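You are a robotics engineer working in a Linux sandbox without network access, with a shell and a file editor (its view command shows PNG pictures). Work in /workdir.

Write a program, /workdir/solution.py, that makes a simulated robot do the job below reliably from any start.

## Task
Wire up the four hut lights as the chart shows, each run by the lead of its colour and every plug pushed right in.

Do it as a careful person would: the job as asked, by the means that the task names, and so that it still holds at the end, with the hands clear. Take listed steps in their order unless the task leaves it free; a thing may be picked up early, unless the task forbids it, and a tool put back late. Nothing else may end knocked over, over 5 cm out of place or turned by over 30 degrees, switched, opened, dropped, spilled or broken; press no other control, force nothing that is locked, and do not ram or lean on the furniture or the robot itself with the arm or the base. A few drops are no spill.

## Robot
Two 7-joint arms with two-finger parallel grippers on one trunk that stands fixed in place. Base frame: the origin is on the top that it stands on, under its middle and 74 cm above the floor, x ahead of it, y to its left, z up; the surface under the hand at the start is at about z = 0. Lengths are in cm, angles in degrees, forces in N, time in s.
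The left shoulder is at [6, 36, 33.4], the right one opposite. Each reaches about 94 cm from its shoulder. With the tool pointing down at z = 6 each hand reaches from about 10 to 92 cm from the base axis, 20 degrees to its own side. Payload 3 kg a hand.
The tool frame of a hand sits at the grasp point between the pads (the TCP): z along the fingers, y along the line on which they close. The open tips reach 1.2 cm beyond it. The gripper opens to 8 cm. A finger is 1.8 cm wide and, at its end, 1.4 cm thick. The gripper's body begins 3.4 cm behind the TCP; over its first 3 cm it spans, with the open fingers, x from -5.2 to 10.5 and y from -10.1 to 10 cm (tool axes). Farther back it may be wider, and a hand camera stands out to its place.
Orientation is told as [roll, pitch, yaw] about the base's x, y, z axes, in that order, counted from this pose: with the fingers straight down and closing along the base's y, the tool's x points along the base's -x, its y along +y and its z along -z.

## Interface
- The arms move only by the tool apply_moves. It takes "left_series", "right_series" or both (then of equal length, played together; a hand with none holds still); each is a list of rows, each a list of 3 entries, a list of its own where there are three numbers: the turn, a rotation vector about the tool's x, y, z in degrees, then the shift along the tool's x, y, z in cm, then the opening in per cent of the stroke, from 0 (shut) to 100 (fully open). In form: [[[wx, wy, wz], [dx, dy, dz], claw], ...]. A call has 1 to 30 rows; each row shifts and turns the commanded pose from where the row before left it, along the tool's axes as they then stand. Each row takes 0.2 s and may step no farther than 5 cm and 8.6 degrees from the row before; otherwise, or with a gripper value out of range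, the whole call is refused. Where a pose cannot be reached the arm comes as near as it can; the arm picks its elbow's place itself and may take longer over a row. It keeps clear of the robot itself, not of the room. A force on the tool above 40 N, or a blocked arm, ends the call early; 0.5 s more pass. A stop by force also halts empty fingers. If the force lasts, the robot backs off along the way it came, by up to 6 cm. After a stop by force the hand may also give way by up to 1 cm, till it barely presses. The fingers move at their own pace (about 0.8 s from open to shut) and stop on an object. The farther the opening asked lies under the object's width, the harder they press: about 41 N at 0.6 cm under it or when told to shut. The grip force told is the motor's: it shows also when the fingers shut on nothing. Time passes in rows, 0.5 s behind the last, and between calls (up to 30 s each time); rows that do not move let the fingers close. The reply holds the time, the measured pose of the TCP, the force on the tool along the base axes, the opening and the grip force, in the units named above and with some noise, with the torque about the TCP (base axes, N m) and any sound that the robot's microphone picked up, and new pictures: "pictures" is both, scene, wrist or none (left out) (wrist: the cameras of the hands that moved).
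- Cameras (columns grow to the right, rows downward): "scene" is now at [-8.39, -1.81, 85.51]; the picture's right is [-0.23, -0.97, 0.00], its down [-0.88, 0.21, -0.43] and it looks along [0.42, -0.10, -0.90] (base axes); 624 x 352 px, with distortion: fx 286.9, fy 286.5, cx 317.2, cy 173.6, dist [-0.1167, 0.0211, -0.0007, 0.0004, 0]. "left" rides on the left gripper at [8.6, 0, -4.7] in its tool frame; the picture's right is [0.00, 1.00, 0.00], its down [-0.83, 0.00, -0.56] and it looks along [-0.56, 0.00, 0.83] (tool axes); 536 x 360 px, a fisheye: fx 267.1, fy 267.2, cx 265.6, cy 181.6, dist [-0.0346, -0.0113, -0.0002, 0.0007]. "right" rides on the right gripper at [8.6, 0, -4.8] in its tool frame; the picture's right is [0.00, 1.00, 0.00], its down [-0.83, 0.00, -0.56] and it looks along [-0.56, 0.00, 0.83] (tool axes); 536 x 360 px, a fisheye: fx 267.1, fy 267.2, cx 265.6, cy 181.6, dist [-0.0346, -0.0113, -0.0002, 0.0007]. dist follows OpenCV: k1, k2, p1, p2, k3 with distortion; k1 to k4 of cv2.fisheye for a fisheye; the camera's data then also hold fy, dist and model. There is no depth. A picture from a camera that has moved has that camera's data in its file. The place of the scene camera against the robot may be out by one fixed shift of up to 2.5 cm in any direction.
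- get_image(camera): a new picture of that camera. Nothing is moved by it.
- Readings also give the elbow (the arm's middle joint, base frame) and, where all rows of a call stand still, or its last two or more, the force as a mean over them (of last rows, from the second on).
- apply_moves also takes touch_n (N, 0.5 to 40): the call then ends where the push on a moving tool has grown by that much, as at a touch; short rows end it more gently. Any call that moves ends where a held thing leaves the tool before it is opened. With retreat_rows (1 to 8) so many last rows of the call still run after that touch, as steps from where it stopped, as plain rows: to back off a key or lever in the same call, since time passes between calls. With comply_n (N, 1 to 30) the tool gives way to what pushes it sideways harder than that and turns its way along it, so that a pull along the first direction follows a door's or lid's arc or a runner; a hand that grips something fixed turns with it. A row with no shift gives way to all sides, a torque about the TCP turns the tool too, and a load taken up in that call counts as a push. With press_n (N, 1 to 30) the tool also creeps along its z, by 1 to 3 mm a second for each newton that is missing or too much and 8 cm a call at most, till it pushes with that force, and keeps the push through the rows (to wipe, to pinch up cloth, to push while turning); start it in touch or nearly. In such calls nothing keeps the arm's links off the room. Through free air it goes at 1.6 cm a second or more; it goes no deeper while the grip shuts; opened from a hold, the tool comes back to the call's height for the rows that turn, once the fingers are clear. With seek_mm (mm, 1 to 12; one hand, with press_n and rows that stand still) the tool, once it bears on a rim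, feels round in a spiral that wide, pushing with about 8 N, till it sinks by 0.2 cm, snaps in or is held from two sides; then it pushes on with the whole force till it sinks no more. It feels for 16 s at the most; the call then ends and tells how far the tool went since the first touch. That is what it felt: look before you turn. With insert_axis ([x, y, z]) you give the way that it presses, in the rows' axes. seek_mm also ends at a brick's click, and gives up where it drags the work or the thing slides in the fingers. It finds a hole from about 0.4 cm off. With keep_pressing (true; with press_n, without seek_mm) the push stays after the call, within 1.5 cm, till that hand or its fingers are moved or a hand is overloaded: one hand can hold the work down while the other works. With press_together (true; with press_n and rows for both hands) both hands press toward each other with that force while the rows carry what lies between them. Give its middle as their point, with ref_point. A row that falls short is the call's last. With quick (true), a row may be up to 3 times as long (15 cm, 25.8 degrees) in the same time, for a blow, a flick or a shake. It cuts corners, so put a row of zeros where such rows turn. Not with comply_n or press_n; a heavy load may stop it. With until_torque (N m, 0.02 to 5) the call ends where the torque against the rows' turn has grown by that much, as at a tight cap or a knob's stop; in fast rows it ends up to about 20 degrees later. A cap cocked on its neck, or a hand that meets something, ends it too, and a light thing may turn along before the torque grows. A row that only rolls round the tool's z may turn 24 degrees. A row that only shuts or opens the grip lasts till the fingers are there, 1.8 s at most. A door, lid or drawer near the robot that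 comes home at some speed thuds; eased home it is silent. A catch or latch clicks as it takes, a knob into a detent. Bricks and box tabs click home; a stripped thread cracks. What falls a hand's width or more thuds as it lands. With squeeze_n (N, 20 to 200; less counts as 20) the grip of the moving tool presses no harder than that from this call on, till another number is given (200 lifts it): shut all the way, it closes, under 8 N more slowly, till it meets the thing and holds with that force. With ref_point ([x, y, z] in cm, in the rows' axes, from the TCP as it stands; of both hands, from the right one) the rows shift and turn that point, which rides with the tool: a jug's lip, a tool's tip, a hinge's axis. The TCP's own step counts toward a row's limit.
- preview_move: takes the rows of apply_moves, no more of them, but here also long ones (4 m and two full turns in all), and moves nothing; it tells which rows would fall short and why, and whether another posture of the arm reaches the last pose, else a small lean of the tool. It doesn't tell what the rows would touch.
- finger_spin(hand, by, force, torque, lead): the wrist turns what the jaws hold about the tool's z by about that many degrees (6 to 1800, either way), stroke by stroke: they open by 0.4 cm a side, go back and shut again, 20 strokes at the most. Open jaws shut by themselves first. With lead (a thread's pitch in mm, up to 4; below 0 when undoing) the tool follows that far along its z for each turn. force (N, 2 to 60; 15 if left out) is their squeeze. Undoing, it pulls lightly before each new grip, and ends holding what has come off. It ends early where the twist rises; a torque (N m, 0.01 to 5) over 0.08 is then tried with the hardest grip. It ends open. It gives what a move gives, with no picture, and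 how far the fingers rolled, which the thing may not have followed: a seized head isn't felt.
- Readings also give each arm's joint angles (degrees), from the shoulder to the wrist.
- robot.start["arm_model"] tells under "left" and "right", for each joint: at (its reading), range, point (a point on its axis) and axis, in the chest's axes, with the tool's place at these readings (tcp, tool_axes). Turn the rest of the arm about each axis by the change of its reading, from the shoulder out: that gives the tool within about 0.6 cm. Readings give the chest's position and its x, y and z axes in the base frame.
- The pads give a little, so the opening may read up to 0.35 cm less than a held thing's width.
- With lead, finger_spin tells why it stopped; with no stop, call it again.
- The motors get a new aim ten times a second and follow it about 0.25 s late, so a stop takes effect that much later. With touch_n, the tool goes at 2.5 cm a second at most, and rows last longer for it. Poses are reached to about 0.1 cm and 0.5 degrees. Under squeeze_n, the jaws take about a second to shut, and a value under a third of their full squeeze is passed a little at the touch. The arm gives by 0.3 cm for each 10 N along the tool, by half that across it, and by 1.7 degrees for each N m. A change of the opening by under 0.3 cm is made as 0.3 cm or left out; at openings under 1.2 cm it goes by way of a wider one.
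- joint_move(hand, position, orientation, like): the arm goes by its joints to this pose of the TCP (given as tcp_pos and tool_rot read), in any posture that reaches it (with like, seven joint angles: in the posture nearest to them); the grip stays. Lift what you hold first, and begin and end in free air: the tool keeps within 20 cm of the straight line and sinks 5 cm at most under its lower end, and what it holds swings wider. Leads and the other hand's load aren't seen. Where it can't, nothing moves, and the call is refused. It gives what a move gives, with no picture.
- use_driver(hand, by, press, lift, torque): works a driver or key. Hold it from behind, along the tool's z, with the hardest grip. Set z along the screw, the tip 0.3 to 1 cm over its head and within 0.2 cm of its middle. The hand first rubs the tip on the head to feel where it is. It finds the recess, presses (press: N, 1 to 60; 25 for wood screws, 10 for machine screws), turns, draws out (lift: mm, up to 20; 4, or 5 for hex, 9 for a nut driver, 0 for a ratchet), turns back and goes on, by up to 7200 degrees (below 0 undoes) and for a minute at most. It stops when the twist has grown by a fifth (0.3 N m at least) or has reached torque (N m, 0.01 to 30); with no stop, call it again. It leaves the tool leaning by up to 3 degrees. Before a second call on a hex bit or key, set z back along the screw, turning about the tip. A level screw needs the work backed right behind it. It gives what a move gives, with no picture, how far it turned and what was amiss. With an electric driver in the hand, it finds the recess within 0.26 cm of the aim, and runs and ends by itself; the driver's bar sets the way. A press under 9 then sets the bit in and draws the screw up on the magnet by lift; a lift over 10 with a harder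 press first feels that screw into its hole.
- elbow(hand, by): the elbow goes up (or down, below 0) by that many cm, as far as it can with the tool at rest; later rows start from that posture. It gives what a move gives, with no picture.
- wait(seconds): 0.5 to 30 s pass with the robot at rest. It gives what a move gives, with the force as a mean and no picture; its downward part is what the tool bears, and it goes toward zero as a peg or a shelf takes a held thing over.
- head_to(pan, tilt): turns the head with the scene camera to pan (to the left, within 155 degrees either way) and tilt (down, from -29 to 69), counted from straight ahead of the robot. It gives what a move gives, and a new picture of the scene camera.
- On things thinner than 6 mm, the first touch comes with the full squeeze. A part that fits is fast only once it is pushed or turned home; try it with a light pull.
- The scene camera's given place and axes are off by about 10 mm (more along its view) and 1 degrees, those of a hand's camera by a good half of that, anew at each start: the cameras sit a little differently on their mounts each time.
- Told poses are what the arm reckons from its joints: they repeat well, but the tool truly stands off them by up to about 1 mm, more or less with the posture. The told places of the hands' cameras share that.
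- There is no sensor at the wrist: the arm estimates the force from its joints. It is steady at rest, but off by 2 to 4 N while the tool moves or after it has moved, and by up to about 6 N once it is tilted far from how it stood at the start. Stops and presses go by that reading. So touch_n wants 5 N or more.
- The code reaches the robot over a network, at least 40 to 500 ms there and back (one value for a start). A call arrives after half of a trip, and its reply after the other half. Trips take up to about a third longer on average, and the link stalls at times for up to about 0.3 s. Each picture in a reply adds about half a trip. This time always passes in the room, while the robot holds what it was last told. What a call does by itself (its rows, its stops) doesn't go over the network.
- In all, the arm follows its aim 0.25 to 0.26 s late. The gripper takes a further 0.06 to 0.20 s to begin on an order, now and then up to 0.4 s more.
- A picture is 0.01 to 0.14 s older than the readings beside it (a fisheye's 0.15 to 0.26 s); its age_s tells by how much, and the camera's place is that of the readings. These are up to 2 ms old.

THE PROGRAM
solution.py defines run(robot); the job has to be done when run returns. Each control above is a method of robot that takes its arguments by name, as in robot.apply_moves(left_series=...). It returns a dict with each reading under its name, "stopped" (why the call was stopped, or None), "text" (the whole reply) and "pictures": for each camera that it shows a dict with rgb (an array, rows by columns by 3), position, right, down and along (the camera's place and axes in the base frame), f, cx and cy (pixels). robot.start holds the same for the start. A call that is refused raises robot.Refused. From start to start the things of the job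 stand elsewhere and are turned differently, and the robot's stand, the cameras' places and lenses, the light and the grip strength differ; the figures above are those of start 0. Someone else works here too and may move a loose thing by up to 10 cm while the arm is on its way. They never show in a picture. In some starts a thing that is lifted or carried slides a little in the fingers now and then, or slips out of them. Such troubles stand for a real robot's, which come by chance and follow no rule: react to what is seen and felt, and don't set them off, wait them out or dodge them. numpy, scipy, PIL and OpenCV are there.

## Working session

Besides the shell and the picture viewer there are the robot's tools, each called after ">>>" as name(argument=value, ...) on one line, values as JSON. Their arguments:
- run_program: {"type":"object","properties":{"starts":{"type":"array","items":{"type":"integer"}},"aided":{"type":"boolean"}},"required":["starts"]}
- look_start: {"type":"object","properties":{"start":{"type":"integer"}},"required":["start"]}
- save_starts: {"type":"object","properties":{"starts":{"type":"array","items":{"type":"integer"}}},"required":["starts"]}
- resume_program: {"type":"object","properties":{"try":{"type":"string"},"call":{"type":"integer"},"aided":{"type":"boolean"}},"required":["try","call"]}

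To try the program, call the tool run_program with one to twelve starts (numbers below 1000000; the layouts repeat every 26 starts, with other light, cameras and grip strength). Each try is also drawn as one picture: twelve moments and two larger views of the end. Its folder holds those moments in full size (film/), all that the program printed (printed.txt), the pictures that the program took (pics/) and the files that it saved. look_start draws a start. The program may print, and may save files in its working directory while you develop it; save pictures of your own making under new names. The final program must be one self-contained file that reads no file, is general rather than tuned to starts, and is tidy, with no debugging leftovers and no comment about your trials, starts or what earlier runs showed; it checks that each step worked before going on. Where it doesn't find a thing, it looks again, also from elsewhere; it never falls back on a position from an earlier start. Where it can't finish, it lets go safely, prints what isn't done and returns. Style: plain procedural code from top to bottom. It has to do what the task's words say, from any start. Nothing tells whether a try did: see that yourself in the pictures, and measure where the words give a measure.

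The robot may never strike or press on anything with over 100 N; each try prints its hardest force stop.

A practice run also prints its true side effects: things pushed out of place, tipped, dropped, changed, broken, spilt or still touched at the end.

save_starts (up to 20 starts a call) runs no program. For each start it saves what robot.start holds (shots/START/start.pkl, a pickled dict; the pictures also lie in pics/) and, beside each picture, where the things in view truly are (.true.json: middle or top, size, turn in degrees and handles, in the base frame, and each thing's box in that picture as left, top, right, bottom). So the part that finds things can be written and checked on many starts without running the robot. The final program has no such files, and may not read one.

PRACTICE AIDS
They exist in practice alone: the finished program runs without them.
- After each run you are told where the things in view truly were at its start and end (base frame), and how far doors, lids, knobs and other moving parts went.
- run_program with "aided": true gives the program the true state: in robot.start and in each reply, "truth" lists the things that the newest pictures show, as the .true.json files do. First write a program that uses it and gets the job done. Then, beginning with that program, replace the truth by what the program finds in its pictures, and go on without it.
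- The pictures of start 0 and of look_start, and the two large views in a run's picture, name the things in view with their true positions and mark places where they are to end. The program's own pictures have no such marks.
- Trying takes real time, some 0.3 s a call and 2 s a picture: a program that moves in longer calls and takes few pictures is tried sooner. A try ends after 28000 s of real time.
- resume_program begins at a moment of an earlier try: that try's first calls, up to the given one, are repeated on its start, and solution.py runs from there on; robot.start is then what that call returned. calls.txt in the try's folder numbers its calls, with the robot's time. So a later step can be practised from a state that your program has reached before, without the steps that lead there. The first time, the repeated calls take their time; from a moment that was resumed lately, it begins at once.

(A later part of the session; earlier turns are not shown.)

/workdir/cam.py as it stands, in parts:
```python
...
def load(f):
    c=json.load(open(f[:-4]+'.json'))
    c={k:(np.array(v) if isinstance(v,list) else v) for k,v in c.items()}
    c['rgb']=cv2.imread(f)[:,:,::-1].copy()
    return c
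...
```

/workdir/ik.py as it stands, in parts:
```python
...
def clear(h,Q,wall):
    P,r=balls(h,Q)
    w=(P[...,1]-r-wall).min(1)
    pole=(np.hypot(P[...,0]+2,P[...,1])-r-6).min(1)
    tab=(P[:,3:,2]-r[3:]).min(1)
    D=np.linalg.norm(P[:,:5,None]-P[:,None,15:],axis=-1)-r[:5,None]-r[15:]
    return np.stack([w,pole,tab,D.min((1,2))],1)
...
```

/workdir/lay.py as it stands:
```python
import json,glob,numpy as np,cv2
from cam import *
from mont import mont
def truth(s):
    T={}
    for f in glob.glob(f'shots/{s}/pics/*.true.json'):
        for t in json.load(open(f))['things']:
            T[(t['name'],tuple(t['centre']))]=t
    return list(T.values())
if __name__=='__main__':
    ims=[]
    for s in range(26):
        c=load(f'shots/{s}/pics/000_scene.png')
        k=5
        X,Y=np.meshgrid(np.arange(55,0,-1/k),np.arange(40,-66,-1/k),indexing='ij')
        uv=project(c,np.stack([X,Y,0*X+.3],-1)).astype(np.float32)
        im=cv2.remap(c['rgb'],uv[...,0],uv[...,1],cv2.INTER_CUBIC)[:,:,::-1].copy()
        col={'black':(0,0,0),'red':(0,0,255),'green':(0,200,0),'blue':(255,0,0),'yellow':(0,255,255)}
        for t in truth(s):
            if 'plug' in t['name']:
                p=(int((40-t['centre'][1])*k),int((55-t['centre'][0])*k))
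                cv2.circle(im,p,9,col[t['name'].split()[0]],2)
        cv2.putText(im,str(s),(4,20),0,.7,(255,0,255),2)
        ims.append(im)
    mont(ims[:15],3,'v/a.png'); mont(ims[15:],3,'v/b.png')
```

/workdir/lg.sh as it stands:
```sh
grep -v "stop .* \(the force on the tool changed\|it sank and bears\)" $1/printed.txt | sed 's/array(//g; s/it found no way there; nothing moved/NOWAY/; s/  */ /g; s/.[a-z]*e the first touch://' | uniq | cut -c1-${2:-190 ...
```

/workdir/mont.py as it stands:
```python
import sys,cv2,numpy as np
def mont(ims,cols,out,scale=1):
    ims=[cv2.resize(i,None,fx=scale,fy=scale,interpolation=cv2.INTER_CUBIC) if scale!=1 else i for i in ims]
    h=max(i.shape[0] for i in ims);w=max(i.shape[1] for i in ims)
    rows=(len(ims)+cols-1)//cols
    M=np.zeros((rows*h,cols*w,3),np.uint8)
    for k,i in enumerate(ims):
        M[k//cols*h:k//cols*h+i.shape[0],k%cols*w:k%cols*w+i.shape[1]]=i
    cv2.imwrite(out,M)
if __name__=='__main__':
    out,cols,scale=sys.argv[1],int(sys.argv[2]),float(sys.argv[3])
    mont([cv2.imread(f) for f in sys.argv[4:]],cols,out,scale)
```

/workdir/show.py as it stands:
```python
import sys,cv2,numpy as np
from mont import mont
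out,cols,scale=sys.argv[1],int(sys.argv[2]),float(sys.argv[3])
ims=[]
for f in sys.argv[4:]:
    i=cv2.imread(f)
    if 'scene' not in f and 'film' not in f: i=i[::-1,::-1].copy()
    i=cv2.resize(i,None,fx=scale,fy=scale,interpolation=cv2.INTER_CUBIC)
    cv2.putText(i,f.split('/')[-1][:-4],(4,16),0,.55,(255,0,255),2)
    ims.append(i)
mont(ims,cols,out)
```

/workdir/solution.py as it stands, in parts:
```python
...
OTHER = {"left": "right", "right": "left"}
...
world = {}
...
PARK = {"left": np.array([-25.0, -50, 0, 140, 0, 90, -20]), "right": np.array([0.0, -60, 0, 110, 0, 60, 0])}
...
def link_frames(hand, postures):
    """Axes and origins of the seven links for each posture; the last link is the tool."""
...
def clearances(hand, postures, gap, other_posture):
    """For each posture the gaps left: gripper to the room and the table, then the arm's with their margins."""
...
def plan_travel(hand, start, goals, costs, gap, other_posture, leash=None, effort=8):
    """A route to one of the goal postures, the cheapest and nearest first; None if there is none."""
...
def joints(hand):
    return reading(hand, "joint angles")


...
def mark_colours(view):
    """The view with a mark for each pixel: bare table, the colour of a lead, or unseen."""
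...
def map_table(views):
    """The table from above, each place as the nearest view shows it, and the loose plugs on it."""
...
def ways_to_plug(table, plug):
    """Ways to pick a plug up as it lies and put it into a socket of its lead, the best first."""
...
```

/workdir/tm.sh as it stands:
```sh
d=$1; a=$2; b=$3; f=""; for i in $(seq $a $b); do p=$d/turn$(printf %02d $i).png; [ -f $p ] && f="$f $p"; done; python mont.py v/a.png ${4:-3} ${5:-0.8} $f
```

View /workdir/v/a.png

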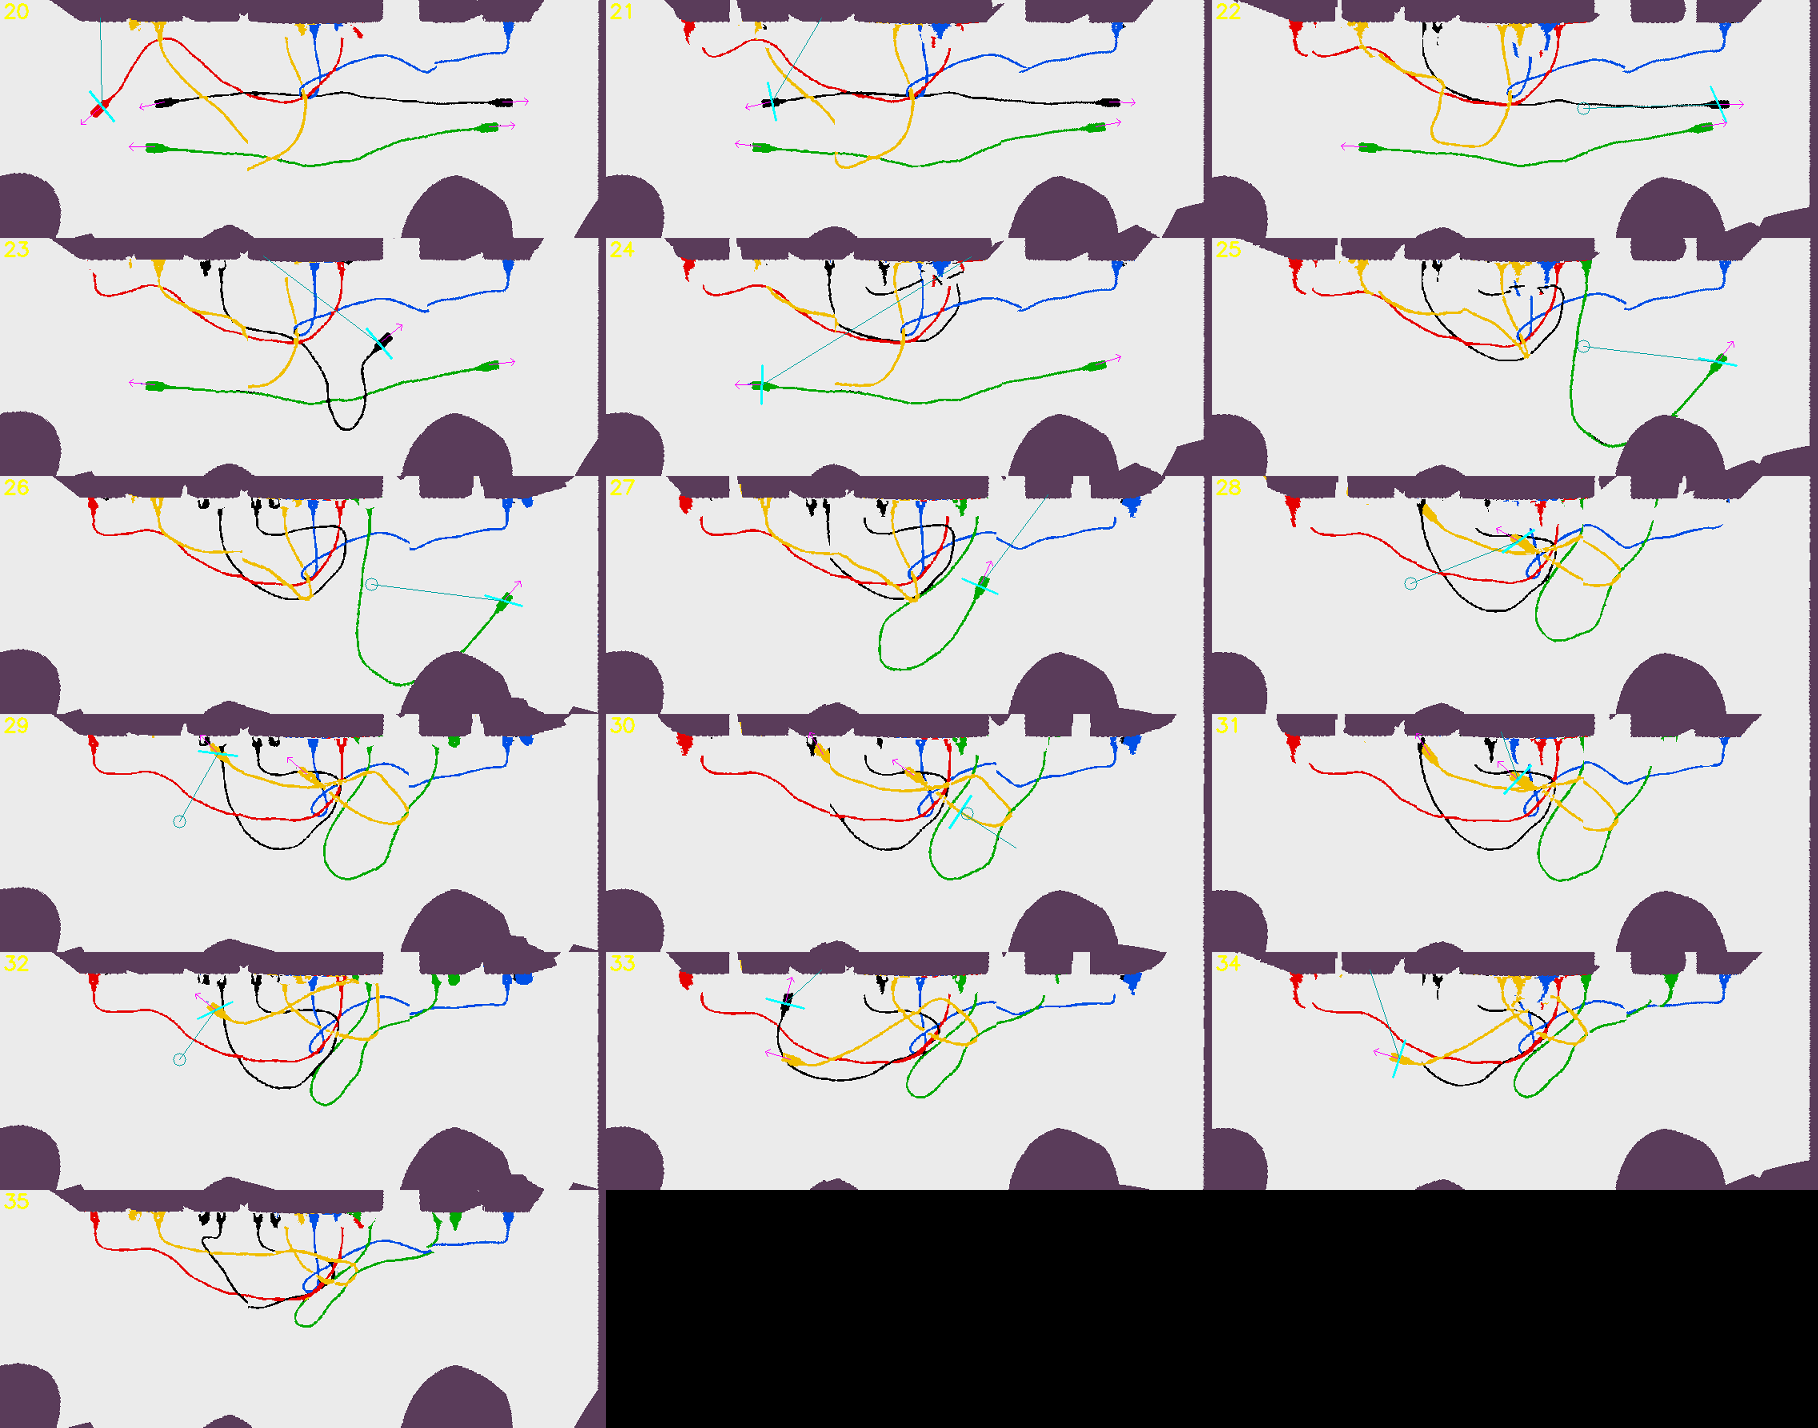

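View /workdir/v/b.png

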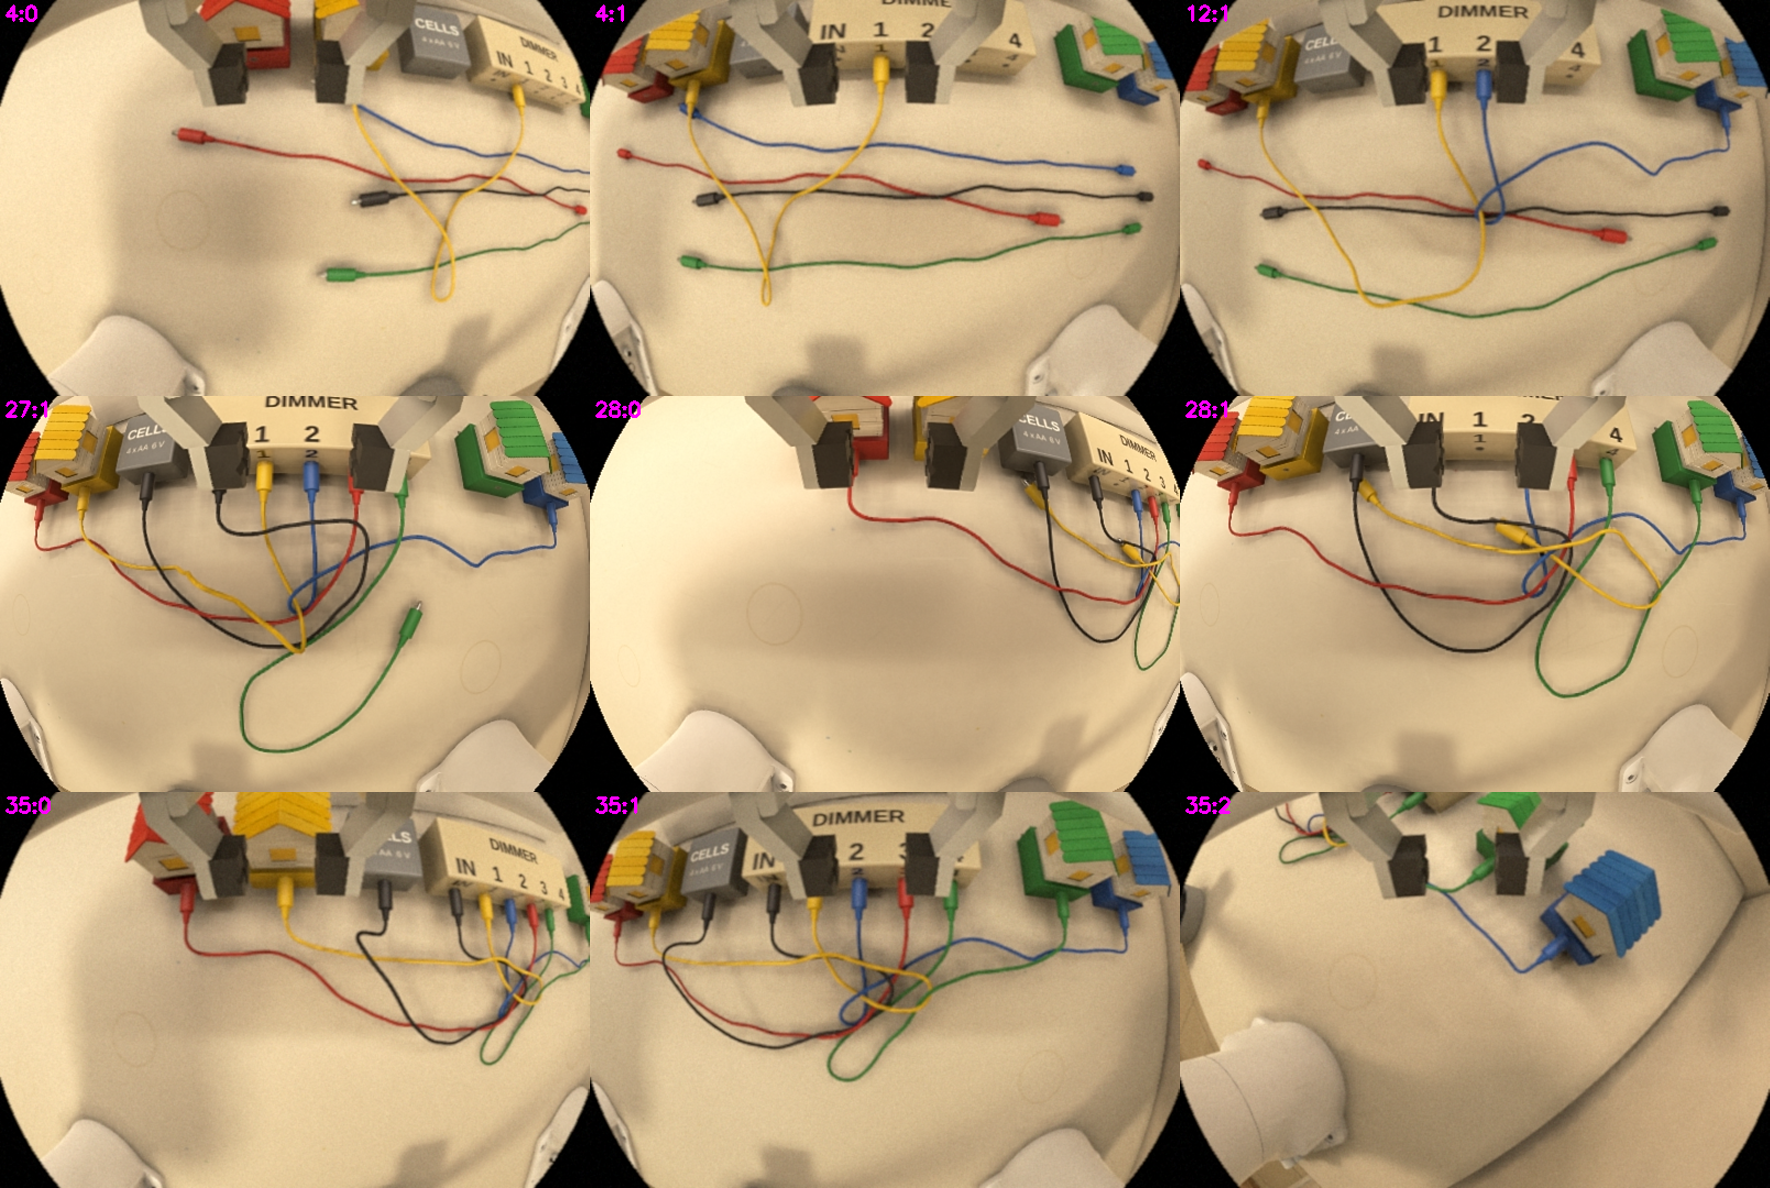

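```bash
cd /workdir && sh lg.sh runs/013_start6 150 | grep -v "hover fit\|shut"; sh tm.sh runs/013_start6 0 27 4 0.75; grep -n joint_move runs/013_start6/calls.txt | sed -n 1,2p
```

```text
29 look left no room to look
29 mount [ 0.4 0.29 -0.69 0.71 0.03 0.08] 504 0.19
61 look right no room to look
61 mount [-0.05 -0.15 -1.16 0.51 -0.28 -0.26] 553 0.17
61 row [ 39.42 -13.52 0. ] 0.08 [0.25 0.5 0.25 0.5 0.5 0.5 0.5 0.5 0.18 0.1 ] [0.03 0.01 0.03 0.01 0.02 0.02 0.02 0.01 0.06 0.08]
78 TURN 0 yellow [ 32.1 -49.5] -88 right ('plug', [ 32.1, -49.5]), 50, 'to', [ 25.4, -22.5]), -90) tilt 10 tips 0.42 cost 0.83 cpu 4.0
84 no route right [ 18.1 30.1 39.5 109. 10.4 67.1 51. ] 1 [[ 12. 9. -18. 161. 118. -3. -87.]] [-25.1 -49.8 0.2 139.9 0. 90.1 -20.1]
84 SETBACK the right arm found no way
98 TURN 1 yellow [35.4 2. ] 101 right ('plug', [35.4, 2. ]), -130, 'to', [25.4, -1.5]), 90) tilt 30 tips 0.42 cost 1.23 cpu 1.2
148 TURN 2 yellow [25.5 -3.4] -1 right 1 tilt 12 tips 0.45 cost 1.05 cpu 0.2
171 seek 1 [-0.08 -0.02 -0.05] 1.25 [ [0.76, 0.02, 0.01]', 'heard: snap']
187 TURN 3 yellow [ 33.4 -40.8] -90 right ('plug', [ 33.4, -40.8]), 130, 'to', [ 25.4, -22.5]), -55) tilt 30 tips 0.42 cost 1.23 cpu 1.2
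217 follow off right [ 32. 0. -24. 172. 109. 35. -129.] [ 73.3 0.3 -65.6 171.8 109.3 35.1 -129.8]
242 TURN 4 yellow [ 24.4 -21.3] -139 left yellow hut tilt 30 tips 0.45 cost 0.85 cpu 0.2
247 refused right [ 0. -60. 0. 110. 0. 60. 0.] [[12.7 80.5 9.3 20.1 32.2 38.7 15. ]] NOWAY
247 SETBACK the right arm found no way
261 TURN 5 yellow [ 24.5 -21.3] -138 right yellow hut tilt 30 tips 0.45 cost 1.78 cpu 0.4
305 seek yellow hut [-0.24 -0.21 0.36] 1.21 [ [0.42, -0.23, 0.35]']
312 seek yellow hut [ 0.26 -0.05 0.16] 1.21 [ [0.9, -0.09, 0.22]', 'heard: snap']
332 came out yellow hut
332 TURN 6 yellow [37.3 17.3] 17 right yellow hut tilt 30 tips 0.45 cost 1.24 cpu 0.2
342 SETBACK it does not lie as it did
356 TURN 7 yellow [37.3 16.9] 158 right ('plug', [37.3, 16.9]), -155, 'to', [25.4, 13.5]), 90) tilt 30 tips 0.42 cost 0.82 cpu 1.0
406 TURN 8 yellow [24.5 12.7] 29 left yellow hut tilt 30 tips 0.45 cost 1.61 cpu 0.1
440 seek yellow hut [-0.45 0.1 0. ] 1.25 [ [0.47, 0.05, 0.09]']
446 seek yellow hut [-0.08 0.04 0.01] 1.25 [ [0.8, 0.01, 0.12]', 'heard: snap']
466 TURN 9 blue [31.3 17. ] 89 left ('plug', [31.3, 17. ]), -130, 'to', [27.4, 13.5]), 90) tilt 10 tips 0.42 cost 0.83 cpu 3.4
513 TURN 10 blue [26.9 16.4] 132 left 2 tilt 12 tips 0.15 cost 0.59 cpu 0.2
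552 seek 2 [ 0.01 -0.02 -0.06] 1.25 [ [0.74, -0.07, -0.02]', 'heard: snap']
566 TURN 11 black [26.9 7.2] 83 left cells tilt 30 tips 0.15 cost 0.44 cpu 5.6
599 seek cells [-0.17 0.02 0.08] 1.25 [ [0.77, -0.01, 0.07]', 'heard: snap']
618 TURN 12 black [ 27. -44.4] -91 left IN tilt 12 tips 0.15 cost 0.81 cpu 7.6
639 refused left [ 65. 38. 2. 108. -24. 26. 47.] [[ 5.4 4.9 9.3 9.8 34.6 7.8 22.9]] NOWAY
652 seek IN [-0.04 0.03 0.02] 1.21 [ [0.75, 0.01, 0.04]', 'heard: snap']
667 TURN 13 red [22.4 19.6] 91 left red hut tilt 30 tips 0.15 cost 0.32 cpu 5.5
701 seek red hut [-0.01 -0.05 -0.16] 1.21 [ [0.68, -0.09, -0.12]', 'heard: snap']
709 follow off left [ 56. -1. -13. 152. -73. 35. -110.] [ 38.5 -1.5 4.3 151.8 -72.5 34.8 -110. ]
722 TURN 14 red [ 22.4 -26.3] -89 left 3 tilt 12 tips 0.45 cost 0.88 cpu 6.9
750 seek 3 [0.06 0.03 0.07] 1.21 [ [0.96, 0.03, 0.08]', 'heard: snap']
765 TURN 15 green [18.1 4.6] 73 left ('plug', [18.1, 4.6]), -180, 'to', [25.4, 16.5]), 90) tilt 10 tips 0.42 cost 0.00 cpu 3.9
808 TURN 16 green [25.3 16.6] 90 left 4 tilt 30 tips 0.15 cost 0.48 cpu 0.4
835 seek 4 [-0.12 0.07 0.03] 1.21 [ [0.75, 0.03, 0.07]', 'heard: snap']
856 TURN 17 green [ 20.4 -41.6] -38 right ('plug', [ 20.4, -41.6]), -155, 'to', [ 25.4, -22.5]), -55) tilt 10 tips 0.42 cost 0.42 cpu 0.5
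865 no route right [ 0. -59.9 -0.1 110. 0.1 60. 0. ] 1 [[-50. 15. 40. 161. 151. -19. 31.]] [-25.3 -50. 0. 140. 0.2 89.9 -20.5]
865 SETBACK the right arm found no way
885 TURN 18 green [ 20.4 -41.6] -41 right ('plug', [ 20.4, -41.6]), -155, 'to', [ 25.4, -22.5]), -55) tilt 10 tips 0.42 cost 1.42 cpu 1.1
928 follow off right [ 11. 1. 16. 157. 82. 53. 69.] [ -6.2 1.3 33.2 157.3 81.5 52.5 69.2]
939 TURN 19 green [ 25.3 -23. ] -21 right green hut tilt 30 tips 0.45 cost 2.06 cpu 0.2
947 refused right [ 140. 36. -76. 164. -138. -7. -133.] [[14.8 4.8 17.8 2.7 2.9 20.3 3.3]] NOWAY
947 SETBACK the right arm found no way
966 TURN 20 green [ 25.3 -23. ] -11 right ('plug', [ 25.3, -23. ]), 0, 'to', [ 25.4, -19.5]), -55) tilt 10 tips 0.42 cost 0.30 cpu 1.2
1006 TURN 21 green [ 25.3 -19.7] -18 left green hut tilt 30 tips 0.15 cost 2.00 cpu 1.2
1012 refused right [ 0. -60. 0. 110. 0. 60. 0.] [[12.7 80.5 9.3 20.1 32.2 38.7 15. ]] NOWAY
1012 SETBACK the right arm found no way
1029 TURN 22 green [ 25.3 -19.7] -13 right ('plug', [ 25.3, -19.7]), 0, 'to', [ 25.4, -16.5]), -55) tilt 10 tips 0.42 cost 0.30 cpu 1.2
1067 TURN 23 green [ 25.5 -16.8] -7 right green hut tilt 30 tips 0.45 cost 2.34 cpu 0.1
1098 seek green hut [-0.08 0.01 0.04] 1.21 [ [0.82, -0.06, 0.07]', 'heard: snap']
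seated 9 missing {'blue hut'} turns 27 failures 6
7:7 9.7 s joint_move
8:8 11.5 s joint_move
```

View /workdir/v/a.png

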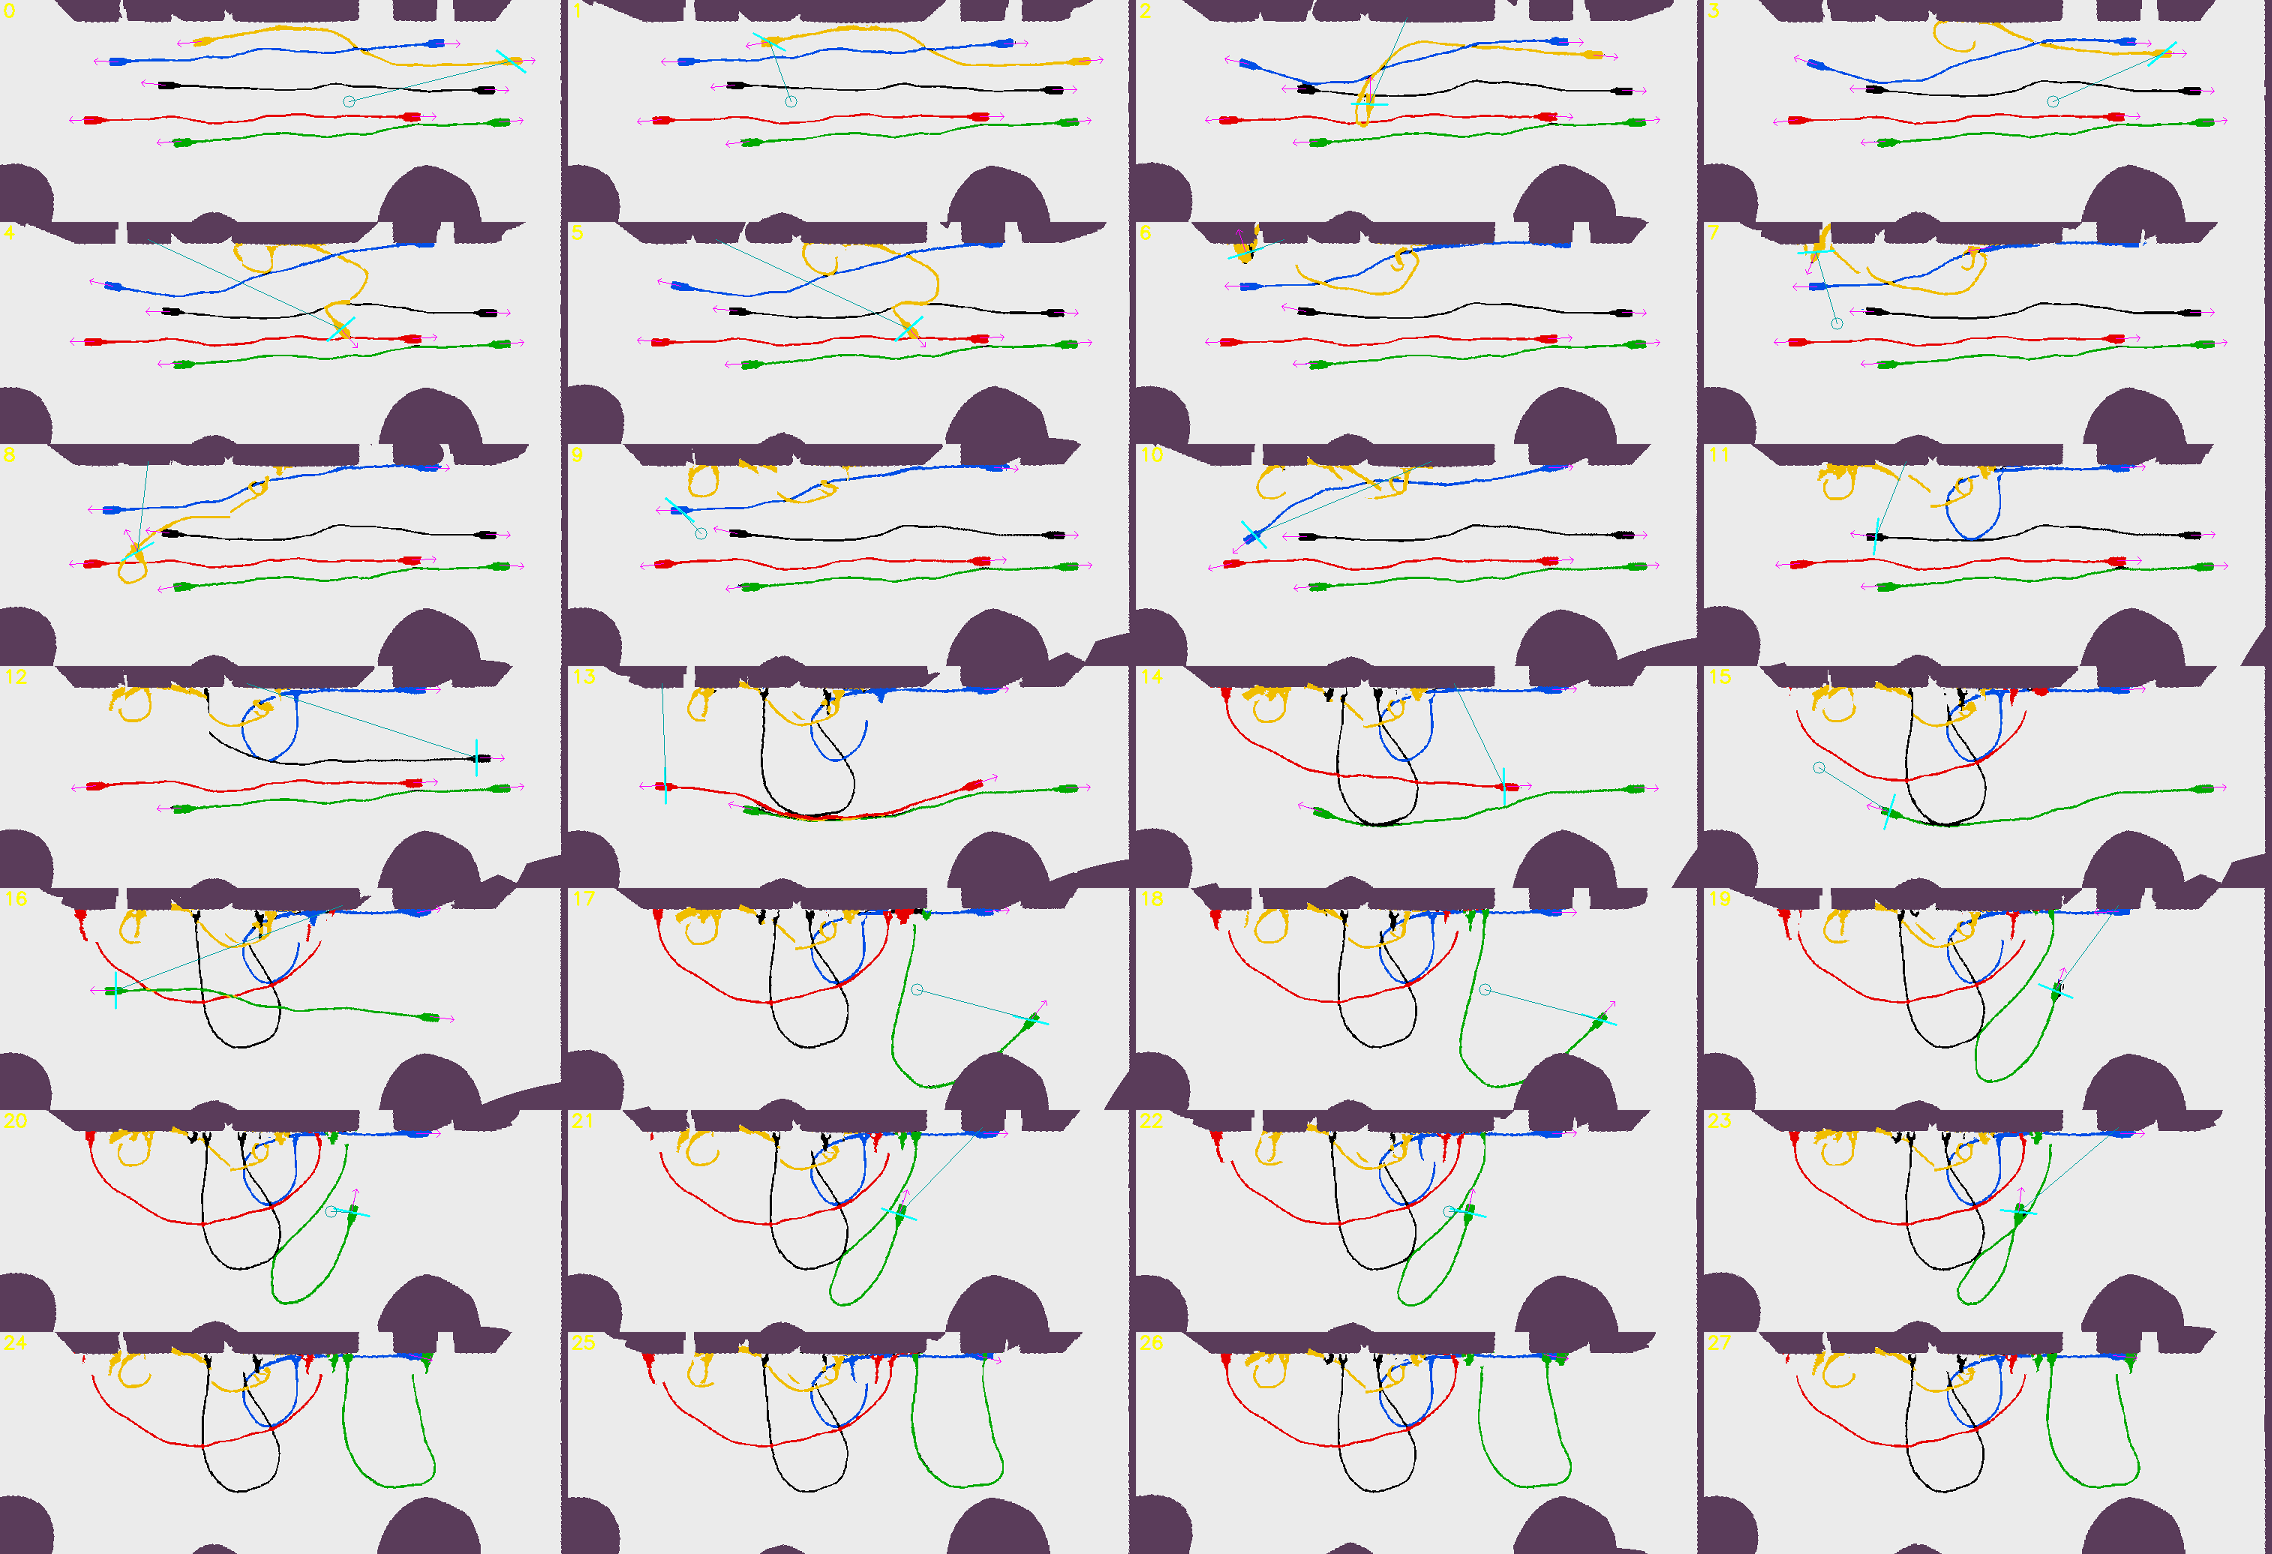

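```bash
cd /workdir && cat > ld.py <<'EOF'
import sys,glob,os
exec(open('/workdir/solution.py').read())
def load_turn(d,t,remark=False):
    D=pickle.load(open(f'{d}/turn{t:02d}.pkl','rb'))
    world.clear();world.update(D['world']);world['reading']=D['reading'];world['socket postures']={}
    return D,map_table([mark_colours(v) for v in D['views']] if remark else D['views'])
def seg(h,a,b,other=None):
    other=PARK[OTHER[h]] if other is None else other
    P=np.array(a)+np.linspace(0,1,30)[:,None]*(np.array(b)-np.array(a));T=link_frames(h,P)[1][:,6]
    way=T[-1]-T[0];stray=T-T[0]-np.clip((T-T[0])@way/(way@way+1e-6),0,1)[:,None]*way
    lin=np.linalg.norm(T-(T[0]+np.linspace(0,1,30)[:,None]*way),axis=1).max()
    return 'clear',clearances(h,P,2.4,other).min(0).round(1),'stray %.1f lin %.1f sink %.1f len %.0f'%(np.linalg.norm(stray,axis=1).max(),lin,min(T[0,2],T[-1,2])-T[:,2].min(),np.linalg.norm(way))
EOF
cat > t9.py <<'EOF'
from ld import *
for t in (4,21):
    D,T=load_turn('runs/013_start6',t)
    q=joints('right');print(q,joints('left'))
    r=plan_travel('right',q,PARK['right'][None],np.zeros(1),2.4,joints('left'))
    for a,b in zip([q]+r,r): print('  ',b.round(),*seg('right',a,b))
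D,T=load_turn('runs/013_start6',19)
q=joints('right');print(q)
r=plan_travel('right',q,D['way']['start'][None],np.zeros(1),2.4,joints('left'))
for a,b in zip([q]+r,r): print('  ',b.round(),*seg('right',a,b))
D,T=load_turn('runs/013_start6',12);w=D['way']
r=plan_travel('left',w['start'],*w['goals'],1.2,PARK['right'],w['leash']);print(w['start'].round())
for a,b in zip([w['start']]+r,r): print('  ',b.round(),*seg('left',a,b))
D,T=load_turn('runs/013_start0',1);w=D['way']
r=plan_travel('right',w['start'],*w['goals'],1.2,PARK['left'],w['leash']);print(w['start'].round())
for a,b in zip([w['start']]+r,r): print('  ',b.round(),*seg('right',a,b))
D,T=load_turn('runs/013_start0',17)
for p in T['plugs']:
    if p['colour']=='red':
        for w in ways_to_plug(T,p):
            print(w['hand'],w['cost'],len(w['starts'][0]),len(w['goals'][0]))
            S,c=w['starts'];print(np.c_[S,c][::max(1,len(S)//8)].round(1));S,c=w['goals'];print(np.c_[S,c][::max(1,len(S)//10)].round(1))
EOF
python t9.py
```

```text
[ 28.7  30.3  31.4 105.1  14.6  67.7  51.3] [-25.  -49.9   0.  139.9  -0.1  90.  -20. ]
   [ 26.  -0.  28. 111.   9.  66.  33.] clear [ 7.8 16.9  0.1 19.1 32.8 12.4 24.5] stray 1.2 lin 1.2 sink 0.0 len 22
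   [ 19. -28.  19. 113.   8.  69.  14.] clear [ 2.2 37.5  1.3 17.6 32.3 15.  23.9] stray 1.8 lin 1.8 sink 0.0 len 26
   [  0. -60.   0. 110.   0.  60.   0.] clear [ 2.4 59.   3.8 17.6 32.2 29.7 15. ] stray 6.0 lin 6.0 sink 0.0 len 45
[ 46.2  24.4   8.2 108.2  25.3  70.8  40.9] [-25.1 -50.    0.  140.    0.1  89.9 -20.3]
   [ 40.  -2.  14. 114.  17.  69.  28.] clear [ 7.4 16.9  0.3 17.3 32.7 15.5 23.3] stray 1.0 lin 1.0 sink 0.0 len 21
   [ 22. -32.   9. 114.  10.  69.  12.] clear [ 1.1 36.8  0.5 19.4 32.2 15.9 23.3] stray 2.9 lin 2.9 sink 0.0 len 33
   [  0. -60.   0. 110.   0.  60.   0.] clear [ 1.8 62.5  3.  19.9 32.2 36.9 15. ] stray 4.6 lin 4.6 sink 0.0 len 39
[ 28.   30.3  32.1 105.4  14.4  67.5  51.4]
   [ 93. -12. -28. 151. -77.  48. -46.] clear [ 6.6 14.7  5.4  9.1 11.2 10.8  8.6] stray 4.3 lin 5.1 sink 2.0 len 16
   [ 134.   27.  -76.  158. -132.   -0. -123.] clear [10.8  4.4 10.2  3.7  5.3 14.7  5.8] stray 6.6 lin 6.7 sink 0.5 len 23
   [ 140.   36.  -76.  164. -138.   -7. -133.] clear [11.3  4.5 17.1  2.7  2.9 20.3  3.3] stray 0.4 lin 0.4 sink 0.0 len 9
[ 58.  70.  30.  57. -31.  48.  -5.]
   [ 65.  34.  -0. 116. -26.  23.  56.] clear [ 2.5  3.7  5.2  9.3 33.   0.  11.2] stray 2.2 lin 4.1 sink 1.2 len 23
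   [ 67.  23. -12. 139. -23.  13.  79.] clear [ 3.3  4.7  7.6 10.8 26.8 10.1 13.6] stray 0.6 lin 0.6 sink 0.0 len 15
[  78.   27.  -64.  153. -141.  -15.   43.]
   [  77.   18.  -46.  150. -111.   -6.   27.] clear [ 1.9  3.9  4.4 16.   8.4 29.9  6.6] stray 1.0 lin 1.0 sink 0.7 len 18
   [ 72.  17. -23. 146. -70.  13.   5.] clear [ 2.3  4.5  7.5 12.5  9.3 20.7  8.9] stray 1.0 lin 1.3 sink 0.1 len 11
   [ 66.  19.   6. 138. -20.  36. -23.] clear [ 1.9  4.7  6.9  2.6 14.7  7.  10.6] stray 1.8 lin 2.3 sink 0.1 len 15
```

```bash
cd /workdir && python - <<'EOF'
from lay import truth
import numpy as np
for s in range(26):
    for t in truth(s):
        if 'chart' in t['name']: print(s,t['centre'],t.get('size'),t.get('yaw'),t.get('foot_top_z'));break
EOF
python show.py v/a.png 2 1.4 runs/013_start0/pics/00[1-6]_left.png
```

```text
0 [60.2, -7.2, 13.3] [42.0, 19.3, 26.5] -85.0 [0.0, 26.5]
1 [60.1, -9.2, 13.3] [42.0, 19.3, 26.5] -84.0 [0.0, 26.5]
2 [59.6, -21.2, 13.3] [42.0, 19.3, 26.5] -90.0 [0.0, 26.5]
3 [59.1, -5.9, 13.3] [42.0, 19.3, 26.5] -88.0 [0.0, 26.5]
4 [58.6, -20.3, 13.3] [42.0, 19.3, 26.5] -91.0 [0.0, 26.5]
5 [59.9, -19.0, 13.3] [42.0, 19.3, 26.5] -92.0 [0.0, 26.5]
6 [61.1, -11.7, 13.3] [42.0, 19.3, 26.5] -92.0 [0.0, 26.5]
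7 [61.0, -11.6, 13.3] [42.0, 19.3, 26.5] -86.0 [0.0, 26.5]
8 [60.8, -12.0, 13.3] [42.0, 19.3, 26.5] -88.0 [0.0, 26.5]
9 [54.2, -6.9, 13.3] [42.0, 19.3, 26.5] -87.0 [0.0, 26.5]
10 [62.6, -23.6, 13.3] [42.0, 19.3, 26.5] -88.0 [0.0, 26.5]
11 [58.3, -8.7, 13.3] [42.0, 19.3, 26.5] -92.0 [0.0, 26.5]
12 [62.4, -21.7, 13.3] [42.0, 19.3, 26.5] -90.0 [0.0, 26.5]
13 [58.3, -12.7, 13.3] [42.0, 19.3, 26.5] -93.0 [0.0, 26.5]
14 [62.2, -15.7, 13.3] [42.0, 19.3, 26.5] -90.0 [0.0, 26.5]
15 [62.1, -13.9, 13.3] [42.0, 19.3, 26.5] -92.0 [0.0, 26.5]
16 [62.0, -19.2, 13.3] [42.0, 19.3, 26.5] -87.0 [0.0, 26.5]
17 [60.4, -7.2, 13.3] [42.0, 19.3, 26.5] -87.0 [0.0, 26.5]
18 [60.9, -20.2, 13.3] [42.0, 19.3, 26.5] -96.0 [0.0, 26.5]
19 [60.7, -11.1, 13.3] [42.0, 19.3, 26.5] -97.0 [0.0, 26.5]
20 [62.8, -7.4, 13.3] [42.0, 19.3, 26.5] -91.0 [0.0, 26.5]
21 [60.5, -10.1, 13.3] [42.0, 19.3, 26.5] -89.0 [0.0, 26.5]
22 [62.2, -3.7, 13.3] [42.0, 19.3, 26.5] -91.0 [0.0, 26.5]
23 [60.2, -5.7, 13.3] [42.0, 19.3, 26.5] -86.0 [0.0, 26.5]
24 [60.6, -22.9, 13.3] [42.0, 19.3, 26.5] -86.0 [0.0, 26.5]
25 [55.2, -3.4, 13.3] [42.0, 19.3, 26.5] -88.0 [0.0, 26.5][ WARN:0@0.011] global loadsave.cpp:275 findDecoder imread_('runs/013_start0/pics/00[1-6]_left.png'): can't open/read file: check file path/integrity
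Traceback (most recent call last):
  File "/workdir/show.py", line 7, in <module>
    if 'scene' not in f and 'film' not in f: i=i[::-1,::-1].copy()
                                               ~^^^^^^^^^^^
TypeError: 'NoneType' object is not subscriptable
```

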